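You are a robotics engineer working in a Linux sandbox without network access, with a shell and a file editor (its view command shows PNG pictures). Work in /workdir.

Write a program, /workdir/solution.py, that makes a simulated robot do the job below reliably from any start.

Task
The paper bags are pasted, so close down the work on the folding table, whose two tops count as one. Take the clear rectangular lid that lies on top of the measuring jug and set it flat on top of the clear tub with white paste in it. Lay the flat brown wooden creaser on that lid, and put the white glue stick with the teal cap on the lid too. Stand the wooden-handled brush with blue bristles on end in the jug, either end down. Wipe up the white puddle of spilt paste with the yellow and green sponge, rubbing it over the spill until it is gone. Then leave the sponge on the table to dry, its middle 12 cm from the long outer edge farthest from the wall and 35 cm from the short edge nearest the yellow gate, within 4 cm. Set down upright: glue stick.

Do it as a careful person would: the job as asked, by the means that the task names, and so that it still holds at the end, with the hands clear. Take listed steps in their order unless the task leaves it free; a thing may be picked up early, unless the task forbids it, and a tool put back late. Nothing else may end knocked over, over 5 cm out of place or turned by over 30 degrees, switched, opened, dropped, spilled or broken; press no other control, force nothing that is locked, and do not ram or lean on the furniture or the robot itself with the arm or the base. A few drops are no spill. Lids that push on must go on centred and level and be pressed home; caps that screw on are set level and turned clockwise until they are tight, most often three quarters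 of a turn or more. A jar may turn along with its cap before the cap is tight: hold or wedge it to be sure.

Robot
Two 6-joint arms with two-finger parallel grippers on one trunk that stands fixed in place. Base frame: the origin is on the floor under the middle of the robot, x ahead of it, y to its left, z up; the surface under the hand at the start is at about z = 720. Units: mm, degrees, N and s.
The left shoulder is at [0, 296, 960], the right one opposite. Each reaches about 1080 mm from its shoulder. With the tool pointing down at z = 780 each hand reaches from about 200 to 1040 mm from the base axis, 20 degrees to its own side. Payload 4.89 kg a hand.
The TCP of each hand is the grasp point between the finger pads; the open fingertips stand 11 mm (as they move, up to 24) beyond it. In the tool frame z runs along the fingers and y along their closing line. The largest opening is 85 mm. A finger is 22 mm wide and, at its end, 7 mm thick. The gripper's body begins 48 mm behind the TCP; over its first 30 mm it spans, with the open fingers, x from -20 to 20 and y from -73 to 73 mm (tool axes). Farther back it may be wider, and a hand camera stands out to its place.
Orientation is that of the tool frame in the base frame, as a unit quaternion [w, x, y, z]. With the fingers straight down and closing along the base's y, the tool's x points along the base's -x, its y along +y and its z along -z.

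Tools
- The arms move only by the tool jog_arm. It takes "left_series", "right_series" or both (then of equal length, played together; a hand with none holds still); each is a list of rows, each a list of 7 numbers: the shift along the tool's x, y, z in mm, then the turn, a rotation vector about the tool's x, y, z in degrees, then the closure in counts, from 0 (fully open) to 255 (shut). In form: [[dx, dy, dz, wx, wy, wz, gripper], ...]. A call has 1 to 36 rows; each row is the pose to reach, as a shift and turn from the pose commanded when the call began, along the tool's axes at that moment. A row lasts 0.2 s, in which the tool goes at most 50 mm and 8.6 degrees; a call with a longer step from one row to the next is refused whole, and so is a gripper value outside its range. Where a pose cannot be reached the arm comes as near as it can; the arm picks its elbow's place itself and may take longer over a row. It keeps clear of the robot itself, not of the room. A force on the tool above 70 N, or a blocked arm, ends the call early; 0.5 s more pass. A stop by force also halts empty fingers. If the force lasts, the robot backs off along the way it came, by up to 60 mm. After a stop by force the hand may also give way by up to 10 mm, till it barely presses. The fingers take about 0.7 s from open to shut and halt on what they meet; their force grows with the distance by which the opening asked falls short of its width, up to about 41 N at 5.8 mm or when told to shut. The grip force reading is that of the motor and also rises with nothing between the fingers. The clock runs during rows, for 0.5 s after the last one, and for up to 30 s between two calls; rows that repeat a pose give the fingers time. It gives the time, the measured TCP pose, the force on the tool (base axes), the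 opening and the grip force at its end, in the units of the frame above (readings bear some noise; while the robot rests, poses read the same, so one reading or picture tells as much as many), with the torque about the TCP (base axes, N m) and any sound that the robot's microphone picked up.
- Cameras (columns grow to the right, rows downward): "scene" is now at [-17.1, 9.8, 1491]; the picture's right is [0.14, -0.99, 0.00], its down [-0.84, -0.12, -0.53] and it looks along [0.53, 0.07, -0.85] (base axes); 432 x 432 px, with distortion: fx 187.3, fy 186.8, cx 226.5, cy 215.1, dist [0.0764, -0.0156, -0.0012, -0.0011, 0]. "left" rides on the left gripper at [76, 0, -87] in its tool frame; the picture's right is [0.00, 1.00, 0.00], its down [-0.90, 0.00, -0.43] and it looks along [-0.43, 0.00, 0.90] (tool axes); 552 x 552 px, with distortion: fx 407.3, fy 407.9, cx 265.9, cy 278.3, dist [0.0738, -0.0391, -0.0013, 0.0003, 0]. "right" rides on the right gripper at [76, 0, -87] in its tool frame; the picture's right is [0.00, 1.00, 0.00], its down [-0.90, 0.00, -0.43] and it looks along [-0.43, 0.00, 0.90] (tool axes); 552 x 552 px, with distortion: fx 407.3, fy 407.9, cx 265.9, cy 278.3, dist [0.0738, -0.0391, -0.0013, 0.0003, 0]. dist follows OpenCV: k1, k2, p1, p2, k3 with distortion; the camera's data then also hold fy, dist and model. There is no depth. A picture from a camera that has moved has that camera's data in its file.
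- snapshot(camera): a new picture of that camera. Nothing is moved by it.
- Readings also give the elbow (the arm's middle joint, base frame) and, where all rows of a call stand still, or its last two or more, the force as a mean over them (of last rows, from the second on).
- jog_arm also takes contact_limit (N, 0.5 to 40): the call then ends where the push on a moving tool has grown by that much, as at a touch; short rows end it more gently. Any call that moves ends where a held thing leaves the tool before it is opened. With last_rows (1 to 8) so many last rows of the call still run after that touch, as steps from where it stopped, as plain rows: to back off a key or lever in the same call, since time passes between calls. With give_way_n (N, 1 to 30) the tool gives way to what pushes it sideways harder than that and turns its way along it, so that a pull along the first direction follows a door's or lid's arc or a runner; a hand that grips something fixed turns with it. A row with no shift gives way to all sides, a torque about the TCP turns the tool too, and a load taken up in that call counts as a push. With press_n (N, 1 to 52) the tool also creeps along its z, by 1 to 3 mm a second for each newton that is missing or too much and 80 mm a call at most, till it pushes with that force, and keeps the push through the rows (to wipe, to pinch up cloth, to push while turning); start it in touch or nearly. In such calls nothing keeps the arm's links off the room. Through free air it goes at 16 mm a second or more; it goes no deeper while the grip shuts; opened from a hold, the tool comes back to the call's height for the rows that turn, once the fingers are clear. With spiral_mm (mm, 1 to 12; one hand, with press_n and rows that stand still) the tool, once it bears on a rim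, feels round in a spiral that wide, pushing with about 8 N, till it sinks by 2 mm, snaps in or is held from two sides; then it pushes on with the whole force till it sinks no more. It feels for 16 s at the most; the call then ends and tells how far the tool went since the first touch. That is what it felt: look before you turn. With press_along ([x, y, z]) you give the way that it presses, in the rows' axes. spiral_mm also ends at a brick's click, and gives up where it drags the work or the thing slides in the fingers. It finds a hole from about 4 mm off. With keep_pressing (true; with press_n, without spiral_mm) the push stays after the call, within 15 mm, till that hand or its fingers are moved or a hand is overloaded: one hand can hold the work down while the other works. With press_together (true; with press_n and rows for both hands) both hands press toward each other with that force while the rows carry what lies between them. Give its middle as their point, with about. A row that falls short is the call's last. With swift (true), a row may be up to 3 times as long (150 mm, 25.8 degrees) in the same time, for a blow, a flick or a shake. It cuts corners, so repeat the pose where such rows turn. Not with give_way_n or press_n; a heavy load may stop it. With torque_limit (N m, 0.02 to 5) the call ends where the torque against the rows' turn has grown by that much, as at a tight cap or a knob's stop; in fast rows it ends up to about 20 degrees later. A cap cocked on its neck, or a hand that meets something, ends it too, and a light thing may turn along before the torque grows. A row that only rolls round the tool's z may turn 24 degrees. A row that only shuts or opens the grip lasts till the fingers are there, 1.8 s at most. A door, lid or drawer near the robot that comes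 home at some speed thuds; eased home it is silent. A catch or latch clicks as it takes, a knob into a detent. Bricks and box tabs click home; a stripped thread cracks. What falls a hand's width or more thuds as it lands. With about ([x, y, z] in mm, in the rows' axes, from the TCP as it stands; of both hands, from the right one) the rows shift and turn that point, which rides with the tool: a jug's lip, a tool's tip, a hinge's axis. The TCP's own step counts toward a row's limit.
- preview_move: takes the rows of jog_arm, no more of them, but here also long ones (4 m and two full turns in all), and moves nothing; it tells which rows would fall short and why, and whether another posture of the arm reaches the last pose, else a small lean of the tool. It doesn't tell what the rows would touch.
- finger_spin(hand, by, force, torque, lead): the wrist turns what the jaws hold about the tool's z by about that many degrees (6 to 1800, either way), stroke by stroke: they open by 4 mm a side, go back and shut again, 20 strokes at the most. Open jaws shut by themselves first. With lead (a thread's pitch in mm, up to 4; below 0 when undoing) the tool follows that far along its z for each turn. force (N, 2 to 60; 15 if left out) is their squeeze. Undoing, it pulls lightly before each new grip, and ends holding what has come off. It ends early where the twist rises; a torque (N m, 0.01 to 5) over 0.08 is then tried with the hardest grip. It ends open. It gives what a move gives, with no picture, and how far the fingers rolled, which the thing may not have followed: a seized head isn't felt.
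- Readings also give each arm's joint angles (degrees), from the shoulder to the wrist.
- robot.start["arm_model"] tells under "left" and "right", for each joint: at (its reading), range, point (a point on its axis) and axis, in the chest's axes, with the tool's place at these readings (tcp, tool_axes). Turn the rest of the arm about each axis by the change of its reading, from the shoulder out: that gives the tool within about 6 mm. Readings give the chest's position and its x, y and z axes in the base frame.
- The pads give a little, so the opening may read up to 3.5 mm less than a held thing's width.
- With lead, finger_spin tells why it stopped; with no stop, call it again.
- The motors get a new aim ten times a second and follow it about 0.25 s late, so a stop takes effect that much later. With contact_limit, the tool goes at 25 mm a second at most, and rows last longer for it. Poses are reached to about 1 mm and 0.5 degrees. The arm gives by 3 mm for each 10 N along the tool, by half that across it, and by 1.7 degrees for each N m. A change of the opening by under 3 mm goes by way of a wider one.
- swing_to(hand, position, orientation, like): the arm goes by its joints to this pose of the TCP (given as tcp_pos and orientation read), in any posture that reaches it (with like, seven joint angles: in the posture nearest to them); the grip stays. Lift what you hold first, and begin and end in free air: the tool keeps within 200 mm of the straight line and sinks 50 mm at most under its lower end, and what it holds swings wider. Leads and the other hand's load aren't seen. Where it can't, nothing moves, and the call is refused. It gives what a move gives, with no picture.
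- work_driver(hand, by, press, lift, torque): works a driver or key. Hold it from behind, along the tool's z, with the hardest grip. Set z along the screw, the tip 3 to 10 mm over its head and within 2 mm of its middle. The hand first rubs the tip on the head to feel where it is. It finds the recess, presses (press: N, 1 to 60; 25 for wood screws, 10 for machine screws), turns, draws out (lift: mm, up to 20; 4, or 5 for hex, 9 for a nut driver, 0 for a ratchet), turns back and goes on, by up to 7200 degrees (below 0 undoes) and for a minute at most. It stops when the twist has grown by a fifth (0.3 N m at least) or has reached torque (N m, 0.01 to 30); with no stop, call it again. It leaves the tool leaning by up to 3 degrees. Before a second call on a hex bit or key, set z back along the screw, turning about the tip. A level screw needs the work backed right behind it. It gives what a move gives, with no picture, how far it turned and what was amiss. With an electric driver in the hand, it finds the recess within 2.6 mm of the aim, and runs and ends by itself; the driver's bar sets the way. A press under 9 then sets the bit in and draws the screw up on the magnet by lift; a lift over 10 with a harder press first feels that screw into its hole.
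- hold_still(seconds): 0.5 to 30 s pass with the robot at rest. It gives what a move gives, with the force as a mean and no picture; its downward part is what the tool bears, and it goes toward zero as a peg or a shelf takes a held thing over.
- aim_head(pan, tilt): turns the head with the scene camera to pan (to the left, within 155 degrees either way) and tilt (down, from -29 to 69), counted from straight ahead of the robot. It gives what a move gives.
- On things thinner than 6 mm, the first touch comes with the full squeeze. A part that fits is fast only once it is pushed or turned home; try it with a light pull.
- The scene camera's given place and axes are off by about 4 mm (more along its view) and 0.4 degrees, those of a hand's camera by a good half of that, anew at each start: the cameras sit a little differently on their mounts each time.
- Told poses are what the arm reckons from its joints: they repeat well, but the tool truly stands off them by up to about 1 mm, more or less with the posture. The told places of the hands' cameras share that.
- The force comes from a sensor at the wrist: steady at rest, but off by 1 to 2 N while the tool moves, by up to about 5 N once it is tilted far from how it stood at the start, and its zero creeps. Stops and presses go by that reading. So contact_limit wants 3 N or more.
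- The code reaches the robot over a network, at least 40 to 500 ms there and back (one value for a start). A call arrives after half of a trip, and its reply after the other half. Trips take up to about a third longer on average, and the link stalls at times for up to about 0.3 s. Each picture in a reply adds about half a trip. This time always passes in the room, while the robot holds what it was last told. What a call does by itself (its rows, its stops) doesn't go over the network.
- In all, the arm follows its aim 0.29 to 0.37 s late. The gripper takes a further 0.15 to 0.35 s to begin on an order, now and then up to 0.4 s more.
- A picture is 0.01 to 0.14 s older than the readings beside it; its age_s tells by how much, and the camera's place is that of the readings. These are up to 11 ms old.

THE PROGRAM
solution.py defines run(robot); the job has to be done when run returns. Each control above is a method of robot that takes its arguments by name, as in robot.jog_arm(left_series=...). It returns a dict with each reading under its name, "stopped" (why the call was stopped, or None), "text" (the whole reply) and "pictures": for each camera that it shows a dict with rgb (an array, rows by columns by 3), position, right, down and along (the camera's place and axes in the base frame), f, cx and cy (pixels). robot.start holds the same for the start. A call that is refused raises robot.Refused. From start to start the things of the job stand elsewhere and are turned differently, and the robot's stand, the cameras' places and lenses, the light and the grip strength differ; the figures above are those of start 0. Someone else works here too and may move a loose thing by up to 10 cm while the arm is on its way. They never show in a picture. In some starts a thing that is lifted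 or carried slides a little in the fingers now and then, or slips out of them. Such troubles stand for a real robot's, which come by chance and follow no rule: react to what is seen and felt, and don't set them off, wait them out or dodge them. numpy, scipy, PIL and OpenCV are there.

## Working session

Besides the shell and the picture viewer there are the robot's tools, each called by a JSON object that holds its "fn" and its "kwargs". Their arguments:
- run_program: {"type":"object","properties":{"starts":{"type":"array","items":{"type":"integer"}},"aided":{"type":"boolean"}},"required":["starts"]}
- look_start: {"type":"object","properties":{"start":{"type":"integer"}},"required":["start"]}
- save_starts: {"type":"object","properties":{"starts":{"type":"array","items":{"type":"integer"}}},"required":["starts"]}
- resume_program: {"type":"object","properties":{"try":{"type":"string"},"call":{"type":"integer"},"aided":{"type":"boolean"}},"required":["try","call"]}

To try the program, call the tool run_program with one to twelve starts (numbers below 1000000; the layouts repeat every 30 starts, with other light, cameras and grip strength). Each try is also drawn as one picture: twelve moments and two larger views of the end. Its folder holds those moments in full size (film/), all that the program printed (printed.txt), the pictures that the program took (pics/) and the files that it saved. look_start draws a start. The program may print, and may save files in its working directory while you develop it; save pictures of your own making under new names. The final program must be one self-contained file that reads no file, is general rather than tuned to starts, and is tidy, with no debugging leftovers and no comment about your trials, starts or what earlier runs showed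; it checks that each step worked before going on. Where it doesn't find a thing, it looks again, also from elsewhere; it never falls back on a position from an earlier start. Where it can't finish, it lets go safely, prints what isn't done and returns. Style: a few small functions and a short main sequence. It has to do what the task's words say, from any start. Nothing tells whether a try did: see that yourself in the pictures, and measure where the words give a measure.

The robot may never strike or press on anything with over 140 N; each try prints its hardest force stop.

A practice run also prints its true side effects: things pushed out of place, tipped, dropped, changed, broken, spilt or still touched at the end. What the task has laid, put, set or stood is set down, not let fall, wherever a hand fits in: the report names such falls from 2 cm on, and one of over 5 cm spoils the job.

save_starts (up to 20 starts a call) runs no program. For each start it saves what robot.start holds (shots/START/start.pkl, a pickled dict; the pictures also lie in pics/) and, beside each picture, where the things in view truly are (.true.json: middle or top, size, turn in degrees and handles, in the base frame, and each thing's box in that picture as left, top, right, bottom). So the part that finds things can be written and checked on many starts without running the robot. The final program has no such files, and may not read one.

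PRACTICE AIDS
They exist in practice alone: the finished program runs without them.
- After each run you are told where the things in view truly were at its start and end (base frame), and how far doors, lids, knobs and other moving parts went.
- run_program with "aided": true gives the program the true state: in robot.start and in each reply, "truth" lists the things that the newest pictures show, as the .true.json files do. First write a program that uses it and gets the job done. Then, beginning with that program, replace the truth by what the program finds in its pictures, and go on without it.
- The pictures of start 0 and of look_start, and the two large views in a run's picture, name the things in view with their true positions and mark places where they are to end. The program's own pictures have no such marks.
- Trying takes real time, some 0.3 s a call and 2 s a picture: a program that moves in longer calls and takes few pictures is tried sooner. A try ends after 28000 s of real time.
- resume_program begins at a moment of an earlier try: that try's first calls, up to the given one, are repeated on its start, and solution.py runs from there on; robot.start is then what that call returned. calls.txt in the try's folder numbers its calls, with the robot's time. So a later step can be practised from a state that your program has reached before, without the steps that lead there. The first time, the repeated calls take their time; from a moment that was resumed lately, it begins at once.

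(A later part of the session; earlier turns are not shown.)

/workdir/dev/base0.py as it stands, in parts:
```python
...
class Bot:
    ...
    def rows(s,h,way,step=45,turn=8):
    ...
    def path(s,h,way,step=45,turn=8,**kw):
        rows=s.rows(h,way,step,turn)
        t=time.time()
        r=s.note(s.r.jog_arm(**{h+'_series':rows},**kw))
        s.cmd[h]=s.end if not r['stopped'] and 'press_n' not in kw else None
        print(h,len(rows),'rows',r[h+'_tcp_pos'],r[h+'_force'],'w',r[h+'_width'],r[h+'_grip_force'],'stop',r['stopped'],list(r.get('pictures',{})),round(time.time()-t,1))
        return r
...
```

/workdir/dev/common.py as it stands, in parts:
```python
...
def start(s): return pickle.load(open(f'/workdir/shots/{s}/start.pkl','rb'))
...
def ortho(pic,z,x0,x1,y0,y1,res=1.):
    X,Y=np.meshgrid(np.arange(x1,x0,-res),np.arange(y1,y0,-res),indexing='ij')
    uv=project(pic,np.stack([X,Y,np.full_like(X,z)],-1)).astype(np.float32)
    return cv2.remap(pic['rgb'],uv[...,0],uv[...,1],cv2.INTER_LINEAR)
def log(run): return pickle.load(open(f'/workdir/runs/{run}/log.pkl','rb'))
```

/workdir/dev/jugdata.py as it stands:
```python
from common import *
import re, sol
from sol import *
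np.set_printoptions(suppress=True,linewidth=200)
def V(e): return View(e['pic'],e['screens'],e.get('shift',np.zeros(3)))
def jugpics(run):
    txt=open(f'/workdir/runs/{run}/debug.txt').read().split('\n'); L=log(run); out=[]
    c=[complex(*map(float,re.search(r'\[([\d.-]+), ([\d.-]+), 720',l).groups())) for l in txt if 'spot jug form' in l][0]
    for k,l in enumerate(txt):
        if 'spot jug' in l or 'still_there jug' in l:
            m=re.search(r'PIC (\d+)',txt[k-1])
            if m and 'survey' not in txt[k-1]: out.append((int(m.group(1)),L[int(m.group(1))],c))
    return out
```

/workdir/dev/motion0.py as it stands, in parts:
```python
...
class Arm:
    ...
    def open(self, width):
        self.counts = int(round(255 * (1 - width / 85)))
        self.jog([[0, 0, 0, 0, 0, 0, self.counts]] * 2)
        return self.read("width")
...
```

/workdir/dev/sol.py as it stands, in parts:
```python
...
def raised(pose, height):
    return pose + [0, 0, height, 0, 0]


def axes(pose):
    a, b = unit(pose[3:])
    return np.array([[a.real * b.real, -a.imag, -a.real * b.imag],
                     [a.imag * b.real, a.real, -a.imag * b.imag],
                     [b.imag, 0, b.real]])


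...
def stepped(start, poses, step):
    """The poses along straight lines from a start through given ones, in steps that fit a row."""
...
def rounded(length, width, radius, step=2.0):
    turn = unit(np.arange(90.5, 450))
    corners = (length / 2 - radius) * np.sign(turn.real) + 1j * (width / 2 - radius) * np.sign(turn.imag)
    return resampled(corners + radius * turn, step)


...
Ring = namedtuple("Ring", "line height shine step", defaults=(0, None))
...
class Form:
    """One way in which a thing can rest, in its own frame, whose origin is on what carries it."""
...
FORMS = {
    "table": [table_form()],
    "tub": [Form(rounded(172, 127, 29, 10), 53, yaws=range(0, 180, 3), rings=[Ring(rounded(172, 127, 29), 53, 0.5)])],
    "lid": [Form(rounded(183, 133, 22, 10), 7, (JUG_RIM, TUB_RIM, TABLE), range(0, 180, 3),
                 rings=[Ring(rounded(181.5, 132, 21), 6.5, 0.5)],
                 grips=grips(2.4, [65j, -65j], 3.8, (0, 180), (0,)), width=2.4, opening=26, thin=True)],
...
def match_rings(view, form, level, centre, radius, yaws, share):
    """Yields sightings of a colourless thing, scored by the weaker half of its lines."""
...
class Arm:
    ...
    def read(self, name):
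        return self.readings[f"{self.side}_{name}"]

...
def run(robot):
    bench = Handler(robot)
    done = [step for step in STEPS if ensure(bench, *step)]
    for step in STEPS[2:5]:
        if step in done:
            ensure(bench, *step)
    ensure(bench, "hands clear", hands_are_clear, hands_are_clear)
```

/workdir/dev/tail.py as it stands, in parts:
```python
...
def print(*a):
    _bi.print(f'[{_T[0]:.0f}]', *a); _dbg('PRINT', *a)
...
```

```bash
cd /workdir && head -c 1500 runs/014_start21/calls.txt; echo; grep -n "did not get" -B6 runs/014_start21/debug.txt | head -30; grep -n "brush" -A3 runs/014_start18/debug.txt | sed -n 1,90p
```

```text
1 3.1 s jog_arm
2 4.8 s jog_arm
3 4.8 s snapshot
4 7.0 s jog_arm
5 7.0 s snapshot
6 9.7 s jog_arm
7 9.8 s snapshot
8 11.9 s jog_arm
9 12.0 s snapshot
10 15.5 s jog_arm
11 18.0 s jog_arm
12 18.1 s snapshot
13 20.2 s jog_arm
14 20.2 s snapshot
15 36.3 s jog_arm
16 36.3 s snapshot
17 41.0 s jog_arm
18 43.3 s jog_arm
19 43.4 s snapshot
20 48.1 s jog_arm
21 48.2 s snapshot
22 54.6 s jog_arm
23 56.1 s jog_arm
24 56.1 s snapshot
25 60.3 s jog_arm
26 60.3 s snapshot
27 63.8 s jog_arm
28 63.9 s snapshot
29 69.0 s jog_arm
30 69.0 s snapshot
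31 73.3 s jog_arm
32 74.3 s jog_arm
33 76.0 s jog_arm
34 80.7 s jog_arm
35 80.8 s snapshot
36 84.7 s jog_arm
37 86.2 s jog_arm
38 87.5 s jog_arm
39 90.9 s jog_arm
40 91.0 s snapshot
41 91.6 s snapshot
42 96.3 s jog_arm
43 99.7 s jog_arm
44 99.8 s snapshot
45 105.3 s jog_arm
46 105.4 s snapshot
47 109.8 s jog_arm
48 110.9 s jog_arm
49 113.2 s jog_arm
50 118.3 s jog_arm
51 118.4 s snapshot
52 121.8 s jog_arm
53 123.7 s jog_arm
54 125.0 s jog_arm
55 128.9 s jog_arm
56 128.9 s snapshot
57 129.7 s snapshot
58 133.7 s jog_arm
59 133.8 s snapshot
60 138.3 s jog_arm
61 138.3 s snapshot
62 142.0 s jog_arm
63 144.3 s jog_arm
64 150.3 s jog_arm
65 150.3 s snapshot
66 154.3 s jog_arm
67 156.0 s jog_arm
68 157.3 s jog_arm
69 159.6 s jog_arm
70 159.6 s snapshot
71 164.0 s jog_arm
72 166.3 s jog_arm
73 166.3 s snapshot
74 168.8 s jog_arm
75 168.9 s snapshot
76 174.0 s jog_arm
77 178.6 s jog_arm
78 178.7 s snapshot
79 181.1 s jog_arm
80 181.2 s snapshot
81 186.2 s 
121-[166] spot jug form0 score 2.21 [541.2, -350.9, 720.0, 0.4, 0.0]
122-[169]     #74 r 8 rows  -> [420.8, -293.4, 978.3, -1.0, -13.0] F [1.3, 0.0, 0.8] w 85.1 0.0  
123-[169]   PIC 26 #75 find/close_up/look
124-[169] spot brush form0 score 3.81 [368.9, -291.3, 720.0, 250.0, 0.0]
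125-[169] plan_grip brush right cost 979 [338.8, -374.0, 747.3, -110.0, -30.0] gaps [inf inf 57. inf inf inf 37.]
126-[174]     #76 r 21 rows  -> [338.9, -374.1, 825.9, -109.8, -30.3] F [-1.4, -0.7, 0.6] w 44.5 0.1  
127:[174] PRINT Trying again: the arm did not get where it was sent
--
130-[179] spot jug form0 score 2.34 [541.1, -351.2, 720.0, 0.3, 0.0]
131-[181]     #79 r 8 rows  -> [423.4, -292.2, 978.5, -1.1, -12.7] F [0.6, 0.4, 1.2] w 85.1 0.0  
132-[181]   PIC 28 #80 find/close_up/look
133-[181] spot brush form0 score 3.24 [368.7, -291.4, 720.0, 250.0, 0.0]
134-[181] plan_grip brush right cost 979 [338.6, -374.1, 747.3, -110.0, -30.0] gaps [inf inf 58. inf inf inf 37.]
135-[186]     #81 r 21 rows  -> [338.3, -374.5, 826.5, -109.8, -30.2] F [-2.0, -0.4, 1.4] w 44.1 0.0  
136:[186] PRINT Trying again: the arm did not get where it was sent
--
139-[191] spot jug form0 score 2.24 [541.0, -351.6, 720.0, 0.7, 0.0]
140-[193]     #84 r 8 rows  -> [423.3, -292.5, 978.1, -1.1, -13.2] F [0.8, 0.6, 1.0] w 85.1 0.2  
141-[193]   PIC 30 #85 find/close_up/look
142-[193] spot brush form0 score 3.71 [369.0, -291.2, 720.0, 250.0, 0.0]
143-[193] plan_grip brush right cost 979 [338.9, -373.9, 747.3, -110.0, -30.0] gaps [inf inf 58. inf inf inf 37.]
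144-[198]     #86 r 21 rows  -> [339.7, -374.0, 826.5, -109.8, -30.0] F [-1.5, -0.1, 0.8] w 44.5 0.0  
145:[198] PRINT Trying again: the arm did not get where it was sent
--
148-[203] spot jug form0 score 2.09 [541.2, -351.4, 720.0, -0.2, 0.0]
149-[206]     #89 r 8 rows  -> [423.4, -292.7, 978.5, -1.1, -13.1] F [0.6, 0.4, 1.2] w 84.7 0.1  
150-[206]   PIC 32 #90 find/close_up/look
151-[206] spot brush form0 score 3.57 [368.9, -291.2, 720.0, 250.0, 0.0]
152-[206] plan_grip brush right cost 979 [338.8, -373.9, 747.3, -110.0, -30.0] gaps [inf inf 57. inf inf inf 37.]
153-[211]     #91 r 21 rows  -> [339.0, -373.6, 825.4, -109.9, -30.2] F [-1.8, 0.2, 1.1] w 44.1 0.1  
20:[22] spot brush form0 score 3.44 [359.0, -17.3, 720.0, 274.0, 0.0]
21-[22] spot sponge form0 score 5.32 [464.3, -62.7, 720.0, 124.0, 0.0]
22-[41]     #15 l 12 rows  -> [694.2, -34.9, 977.2, -25.7, -13.0] F [0.5, 0.2, -0.6] w 85.1 0.0  
23-[41]   PIC 6 #16 find/close_up/look
--
124:[173] spot brush form0 score 3.68 [356.8, -19.2, 720.0, 274.0, 0.0]
125:[173] plan_grip brush right cost 987 [363.0, -107.0, 747.3, -86.0, -30.0] gaps [142. 141.  79. 168.  inf  22.  55.]
126-[179]     #76 r 23 rows  -> [362.6, -107.3, 798.5, -86.3, -30.0] F [1.5, -1.2, -0.7] w 44.0 0.0  
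127:[179]   PIC 27 #77 stand_brush/pick/approach
128:[179] still_there brush True [(3.46, 1.4)]
129-[183]     #78 r 11 rows {'contact_limit': 4} -> [363.7, -107.2, 744.8, -85.8, -30.0] F [1.9, -1.7, -0.6] w 44.0 0.1 stopped in row 10 (right hand): the force on the tool changed by as much as was asked; the commanded pose now  
130-[183] feel_down -0.2
131-[184]     #79 r 2 rows  -> [363.5, -107.3, 746.7, -85.8, -30.0] F [1.8, -2.1, -1.6] w 44.0 0.1  
--
134:[192]   PIC 28 #82 stand_brush/lower/approach
135-[192] still_there jug True [(2.63, 0.7)]
136-[196]     #83 r 18 rows  -> [474.1, -367.7, 1080.5, -14.1, 59.6] F [-0.4, 2.2, -0.3] w 17.8 27.4  
137-[203]     #84 r 18 rows {'contact_limit': 4} -> [473.8, -367.6, 943.8, -14.1, 60.1] F [-0.4, 1.6, -0.4] w 17.8 27.9  
--
139:[203] PRINT Trying again: the brush did not come down where it should
140-[210]     #85 r 35 rows  -> [361.6, -107.5, 776.8, -85.5, -29.8] F [1.4, -1.6, -0.5] w 17.8 28.1  
141-[213]     #86 r 15 rows {'contact_limit': 4} -> [363.9, -107.5, 747.0, -85.4, -30.4] F [2.4, -2.2, -0.4] w 17.8 27.5 stopped in row 8 (right hand): the force on the tool changed by as much as was asked; the commanded pose now l 
142-[213] feel_down 0.2
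--
150:[225] spot brush form0 score 4.08 [356.8, -19.1, 720.0, 274.0, 0.0]
151:[225] plan_grip brush right cost 986 [363.0, -106.9, 747.3, -86.0, -30.0] gaps [142. 141.  79. 168.  inf  22.  55.]
152-[231]     #93 r 23 rows  -> [363.1, -107.8, 798.3, -85.6, -29.7] F [1.8, -1.3, -0.9] w 44.8 0.1  
153:[231]   PIC 31 #94 stand_brush/pick/approach
154:[231] still_there brush True [(1.73, 1.0)]
155-[235]     #95 r 11 rows {'contact_limit': 4} -> [363.5, -106.7, 744.3, -86.2, -30.2] F [2.1, -2.0, -0.6] w 44.8 0.2 stopped in row 10 (right hand): the force on the tool changed by as much as was asked; the commanded pose now  
156-[235] feel_down -0.7
157-[236]     #96 r 2 rows  -> [363.5, -106.7, 746.6, -86.1, -30.2] F [1.3, -2.1, -0.9] w 44.8 0.1  
--
160:[244]   PIC 32 #99 stand_brush/lower/approach
161-[244] still_there jug True [(2.21, 1.0)]
162-[248]     #100 r 18 rows  -> [472.6, -366.6, 1079.5, -15.0, 59.9] F [-1.2, 2.0, -0.8] w 17.8 27.9  
163-[255]     #101 r 18 rows {'contact_limit': 4} -> [473.2, -366.1, 927.5, -15.0, 60.2] F [-0.7, 1.9, 0.5] w 17.8 27.6  
--
165:[255] PRINT Trying again: the brush did not come down where it should
166-[263]     #102 r 35 rows  -> [362.1, -107.1, 777.7, -85.8, -30.2] F [2.3, -2.0, -0.8] w 17.8 27.9  
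167-[266]     #103 r 15 rows {'contact_limit': 4} -> [363.9, -106.9, 746.8, -85.8, -30.4] F [2.4, -1.6, -0.1] w 17.8 27.7 stopped in row 8 (right hand): the force on the tool changed by as much as was asked; the commanded pose now l 
168-[266] feel_down 0.1
--
176:[278] spot brush form0 score 3.68 [356.9, -19.5, 720.0, 274.0, 0.0]
177:[278] plan_grip brush right cost 987 [363.0, -107.3, 747.3, -86.0, -30.0] gaps [142. 141.  79. 168.  inf  22.  54.]
178-[284]     #110 r 23 rows  -> [362.4, -107.8, 798.0, -85.9, -29.8] F [1.1, -1.6, -0.1] w 44.0 0.0  
179:[284]   PIC 35 #111 stand_brush/pick/approach
180:[284] still_there brush True [(2.69, 1.0)]
181-[289]     #112 r 11 rows {'contact_limit': 4} -> [363.8, -107.0, 744.6, -85.9, -30.2] F [1.9, -1.8, 0.4] w 44.0 0.1 stopped in row 10 (right hand): the force on the tool changed by as much as was asked; the commanded pose now  
182-[289] feel_down -0.4
183-[290]     #113 r 2 rows  -> [363.5, -107.0, 746.5, -85.9, -30.2] F [1.6, -2.5, -0.6] w 44.0 0.0  
--
186:[297]   PIC 36 #116 stand_brush/lower/approach
187-[297] still_there jug True [(2.12, 1.1)]
188-[302]     #117 r 18 rows  -> [473.9, -365.6, 1080.4, -16.3, 59.6] F [-0.4, 2.2, 0.4] w 17.8 27.8  
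189-[310]     #118 r 18 rows {'contact_limit': 4} -> [474.0, -366.0, 915.0, -16.3, 60.5] F [-0.2, 2.0, -0.2] w 17.8 28.0 stopped in row 12 (right hand): the force on the tool changed by as much as was asked; the commanded pose now  
```

```bash
cd /workdir/dev && cat > ik.py <<'E'
from common import *
import sol
from sol import *
np.set_printoptions(suppress=True,linewidth=200,precision=1)
M=start(0)['arm_model']
def fk(side,q):
    m=M[side]; R=np.eye(3); t=np.zeros(3); pts=[]
    for a,p,ax,x in zip(m['at'],m['point'],m['axis'],q):
        p=np.array(p,float); ax=np.array(ax,float); pts.append(R@p+t+[0,0,960])
        r=Rotation.from_rotvec(ax*np.radians(x-a)).as_matrix()
        t=R@(p-r@p)+t; R=R@r
    return R@np.array(m['tcp'])+t+[0,0,960], R@np.array(m['tool_axes']).T, np.array(pts)
def ik(side,pose,q0=None):
    q0=np.array(M[side]['at'] if q0 is None else q0,float); idx=[0,1,3,4,5,6]
    Rg=axes(pose)*[-1,1,-1]
    def res(x):
        q=q0.copy(); q[idx]=x; p,R,_=fk(side,q)
        return np.r_[p-pose[:3],Rotation.from_matrix(Rg.T@R).as_rotvec(degrees=True)*3]
    r=optimize.least_squares(res,q0[idx]); q=q0.copy(); q[idx]=r.x
    return q,np.linalg.norm(r.fun)
def track(side,poses):
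    p,R,_=fk(side,M[side]['at']); q=None
    for pose in stepped(np.r_[p,0,0],poses,60): q,e=ik(side,pose,q)
    return q,e
if __name__=='__main__':
  for P in ([338.9,-374.1,825.9,-109.8,-30.3],[338.9,-374.1,747,-109.8,-30.3],[473.8,-367.6,943.8,-14.1,60.1],[473.2,-366.1,927.5,-15,60.2],[474,-366,915,-16.3,60.5],[474.1,-367.7,1080.5,-14.1,59.6]):
    P=np.array(P); q,e=track('right',[raised(P,200),P]); pts=fk('right',q)[2]
    print(P,q,round(e,1)); print('   ',pts[3],pts[4],pts[5],pts[6])
E
python ik.py
```

```text
[ 338.9 -374.1  825.9 -109.8  -30.3] [-49.  -19.7   0.  159.1 123.6  63.9  57.1] 0.0
    [ -28.5 -307.5 1360.2] [ 138.6 -499.8 1062.3] [ 234.5 -416.5 1062.2] [ 314.6 -441.5  948.5]
[ 338.9 -374.1  747.  -109.8  -30.3] [-49.   12.5   0.  164.6 161.2  63.9  57.1] 0.0
    [ 125.8 -485.  1374.8] [ 138.6 -499.8  983.4] [ 234.5 -416.5  983.3] [ 314.6 -441.5  869.6]
[ 473.8 -367.6  943.8  -14.1   60.1] [ -8.6  15.8   0.  160.3 236.1  94.7   2.7] 0.0
    [ 175.5 -430.5 1368.9] [ 201.8 -434.5  977.8] [ 220.9 -309.   977.9] [ 354.4 -337.6 1014.6]
[ 473.2 -366.1  927.5  -15.    60.2] [ -7.3  22.5   0.  160.1 242.5  96.7   3.9] 0.0
    [ 221.9 -433.5 1352.8] [ 204.7 -431.4  961.2] [ 220.7 -305.4  961.3] [ 354.2 -334.2  998.1]
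[ 474.  -366.   915.   -16.3   60.5] [ -5.8  27.6   0.  159.4 247.1  99.1   5.2] 0.0
    [ 256.7 -432.9 1336.6] [ 209.4 -428.2  947.5] [ 222.2 -301.8  947.6] [ 355.4 -331.3  984.9]
[ 474.1 -367.7 1080.5  -14.1   59.6] [ -8.7 -24.1   0.  150.3 185.6  94.7   2.7] 0.0
    [-110.8 -386.8 1347.8] [ 202.3 -434.7 1116.8] [ 221.5 -309.2 1116.9] [ 355.3 -337.9 1152.4]
```

```bash
cd /workdir/dev && cat t21.py; cat > t22.py <<'E'
from jugdata import *
import sys
def crop(e,c,z):
    return cv2.resize(ortho(e['pic'],z,c.real-110,c.real+110,c.imag-130,c.imag+130,0.5),None,fx=1,fy=1)[:,:,::-1]
L=log('014_start27'); ims=[crop(L[6],684+20j,776)]
for r in ['014_start20','014_start22','014_start23']:
    txt=open(f'/workdir/runs/{r}/debug.txt').read().split('\n'); L=log(r)
    for k,l in enumerate(txt):
        if 'spot lid form' in l and ', 773.0,' in l:
            i=int([re.search(r'PIC (\d+)',x).group(1) for x in txt[:k] if 'PIC' in x][-1]); x,y=map(float,re.search(r'\[([\d.-]+), ([\d.-]+), 773',l).groups())
            ims.append(crop(L[i],x+1j*y,776)); break
cv2.imwrite('a.png',np.vstack([np.hstack(ims[:2]),np.hstack(ims[2:4])]))
E
python t22.py
```

```text
from jugdata import *
def crop(e,c,z,ring=None):
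    p=dict(e['pic'])
    for k in ('position','right','down','along','dist'): p[k]=np.array(p[k],float)
    p['position']=p['position']+e.get('shift',0)
    im=ortho(p,z,c.real-125,c.real+125,c.imag-125,c.imag+125,0.5)[:,:,::-1].copy()
    g=im.astype(float); im=np.clip((g-g.mean())*2+128,0,255).astype(np.uint8)
    if ring is not None:
        for q in ring[::4]: cv2.circle(im,(int((c.imag+125-q.imag)*2),int((c.real+125-q.real)*2)),1,(0,0,255),-1)
    return im
if __name__=='__main__':
  L=log('014_start27'); R=FORMS['lid'][0].rings[0].line
  ims=[crop(L[14],684+20j,779.5),crop(L[14],684+20j,779.5,680.8+29.1j+R*unit(89.7))]
  for run in ('014_start20','014_start22','014_start24','014_start28'):
    L=log(run); txt=open(f'../runs/{run}/debug.txt').read().split('\n')
    k=[i for i,l in enumerate(txt) if 'spot lid form0' in l and '773.0' in l][0]; c=complex(*map(float,re.search(r'\[([\d.-]+), ([\d.-]+), 773',txt[k]).groups()))
    n=int(re.search(r'PIC (\d+)',txt[k-2]).group(1)); print(txt[k]); ims.append(crop(L[n],c,779.5))
  cv2.imwrite('a.png',np.vstack([np.hstack(ims[:3]),np.hstack(ims[3:])]))
```

View /workdir/dev/a.png

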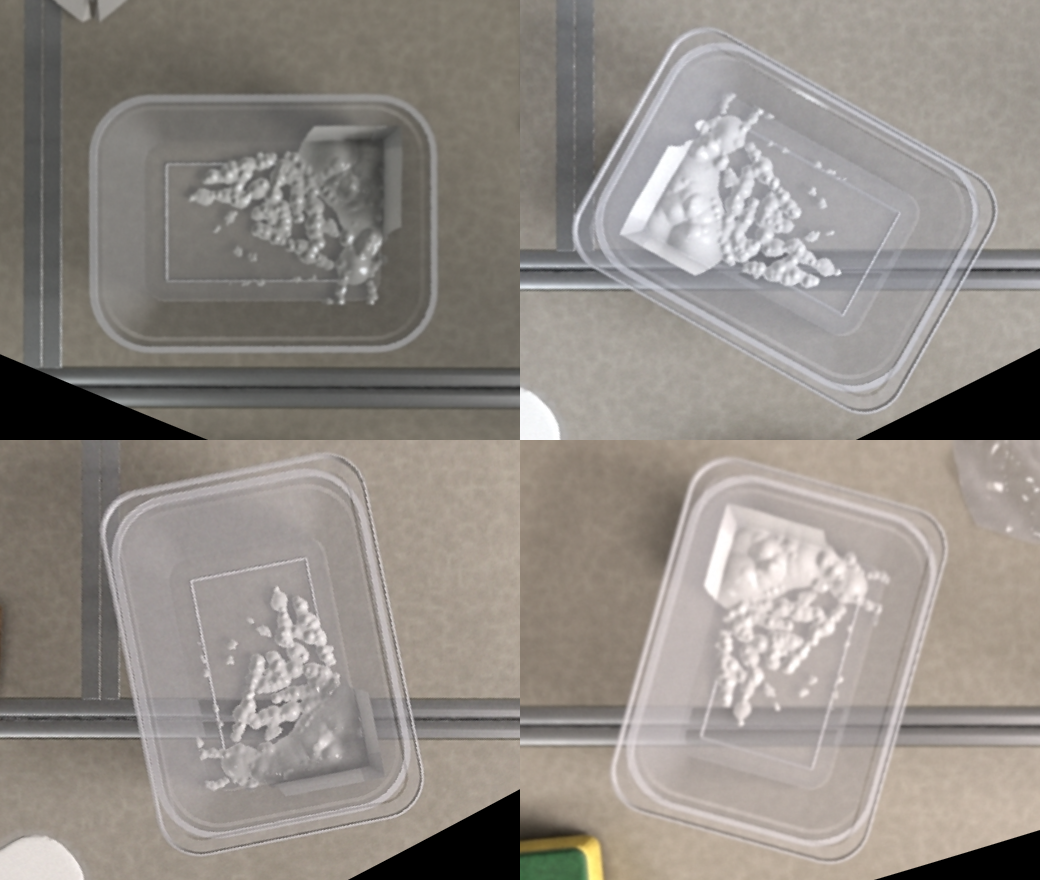

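```bash
cd /workdir/dev && cat > t23.py <<'E'
from jugdata import *
import sys, glob, os
from multiprocessing import Pool
def cases(run):
    txt=open(f'/workdir/runs/{run}/debug.txt').read().split('\n'); out=[]; pic=None; seen=set()
    for k,l in enumerate(txt):
        m=re.search(r'PIC (\d+)',l)
        if m: pic=int(m.group(1)); tag=l
        m=re.search(r'spot (tub|lid) form0 score ([\d.]+) \[([\d.-]+), ([\d.-]+), ([\d.]+)',l)
        if m and 'survey' not in tag and pic not in seen:
            c=float(m.group(3))+1j*float(m.group(4)); z=float(m.group(5))
            if m.group(1)=='tub':
                on='spot lid form' in txt[k+1] and '773.0' in txt[k+1] and not run.endswith('start27')
                out.append((pic,'on' if on else 'bare',c,773)); seen.add(pic)
            elif z!=773: out.append((pic,'jug' if z==865 else 'table',c,z)); seen.add(pic)
    return out
base=rounded(181.5,132,21,1.0)
def ring(side_step):
    corner=(abs(base.real)>181.5/2-21)&(abs(base.imag)>66-21)
    return base[corner|(np.arange(len(base))%side_step==0)]
VAR={'old':rounded(181.5,132,21),'c4':ring(4),'c8':ring(8)}
def job(run):
    L=log(run); rows=[]
    for pic,kind,c,z in cases(run)[:14]:
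        v=V(L[pic]); sc=[]
        for nm,r in VAR.items():
            f=Form(FORMS['lid'][0].outline,7,rings=[Ring(r,6.5,0.5)])
            ms=list(match_rings(v,f,z,c,40,np.arange(0,180,3.),0.85))
            sc.append(max([m.score for m in ms],default=0))
        rows.append((run,pic,kind,sc))
    return rows
if __name__=='__main__':
    runs=sorted(os.path.basename(p) for p in glob.glob('/workdir/runs/01[34]_*'))
    R=sum(Pool(2).map(job,runs),[])
    pickle.dump(R,open('t23.pkl','wb'))
    for kind in ('bare','on','jug','table'):
        A=np.array([r[3] for r in R if r[2]==kind])
        if len(A): print(kind,len(A)); print(np.round(np.percentile(A,[0,5,50,95,100],axis=0).T,2))
    print(sorted([(round(r[3][1],2),r[0],r[1]) for r in R if r[2]=='bare'])[-20:])
    print(sorted([(round(r[3][1],2),r[0],r[1],r[2]) for r in R if r[2]!='bare'])[:12])
E
time python t23.py
```

```text
bare 60
[[0.1  0.12 0.27 1.37 1.38]
 [0.07 0.12 0.23 0.78 0.79]
 [0.15 0.18 0.26 0.63 0.64]]
on 153
[[1.07 1.34 1.64 1.94 2.02]
 [0.68 1.3  1.66 1.87 1.98]
 [0.52 1.23 1.68 1.87 1.97]]
jug 88
[[1.71 1.77 1.85 1.96 1.96]
 [1.53 1.69 1.83 1.97 1.99]
 [1.47 1.64 1.83 1.97 1.99]]
[(np.float64(0.3), '014_start18', 6), (np.float64(0.31), '013_start16', 4), (np.float64(0.31), '013_start17', 4), (np.float64(0.32), '013_start17', 8), (np.float64(0.35), '014_start28', 6), (np.float64(0.64), '013_start13', 14), (np.float64(0.76), '014_start27', 45), (np.float64(0.77), '014_start27', 10), (np.float64(0.77), '014_start27', 29), (np.float64(0.77), '014_start27', 37), (np.float64(0.77), '014_start27', 53), (np.float64(0.78), '014_start27', 6), (np.float64(0.78), '014_start27', 19), (np.float64(0.78), '014_start27', 24), (np.float64(0.78), '014_start27', 25), (np.float64(0.78), '014_start27', 33), (np.float64(0.78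), '014_start27', 41), (np.float64(0.78), '014_start27', 49), (np.float64(0.78), '014_start27', 59), (np.float64(0.79), '014_start27', 14)]
[(np.float64(0.68), '013_start13', 4, 'on'), (np.float64(1.2), '014_start26', 24, 'on'), (np.float64(1.21), '014_start26', 37, 'on'), (np.float64(1.22), '014_start26', 36, 'on'), (np.float64(1.26), '013_start9', 22, 'on'), (np.float64(1.26), '013_start9', 34, 'on'), (np.float64(1.27), '013_start9', 33, 'on'), (np.float64(1.29), '014_start8', 24, 'on'), (np.float64(1.32), '014_start8', 35, 'on'), (np.float64(1.32), '014_start8', 36, 'on'), (np.float64(1.34), '013_start8', 22, 'on'), (np.float64(1.34), '014_start21', 24, 'on')]
real	0m58.533s
user	1m43.919s
sys	0m4.966s
```

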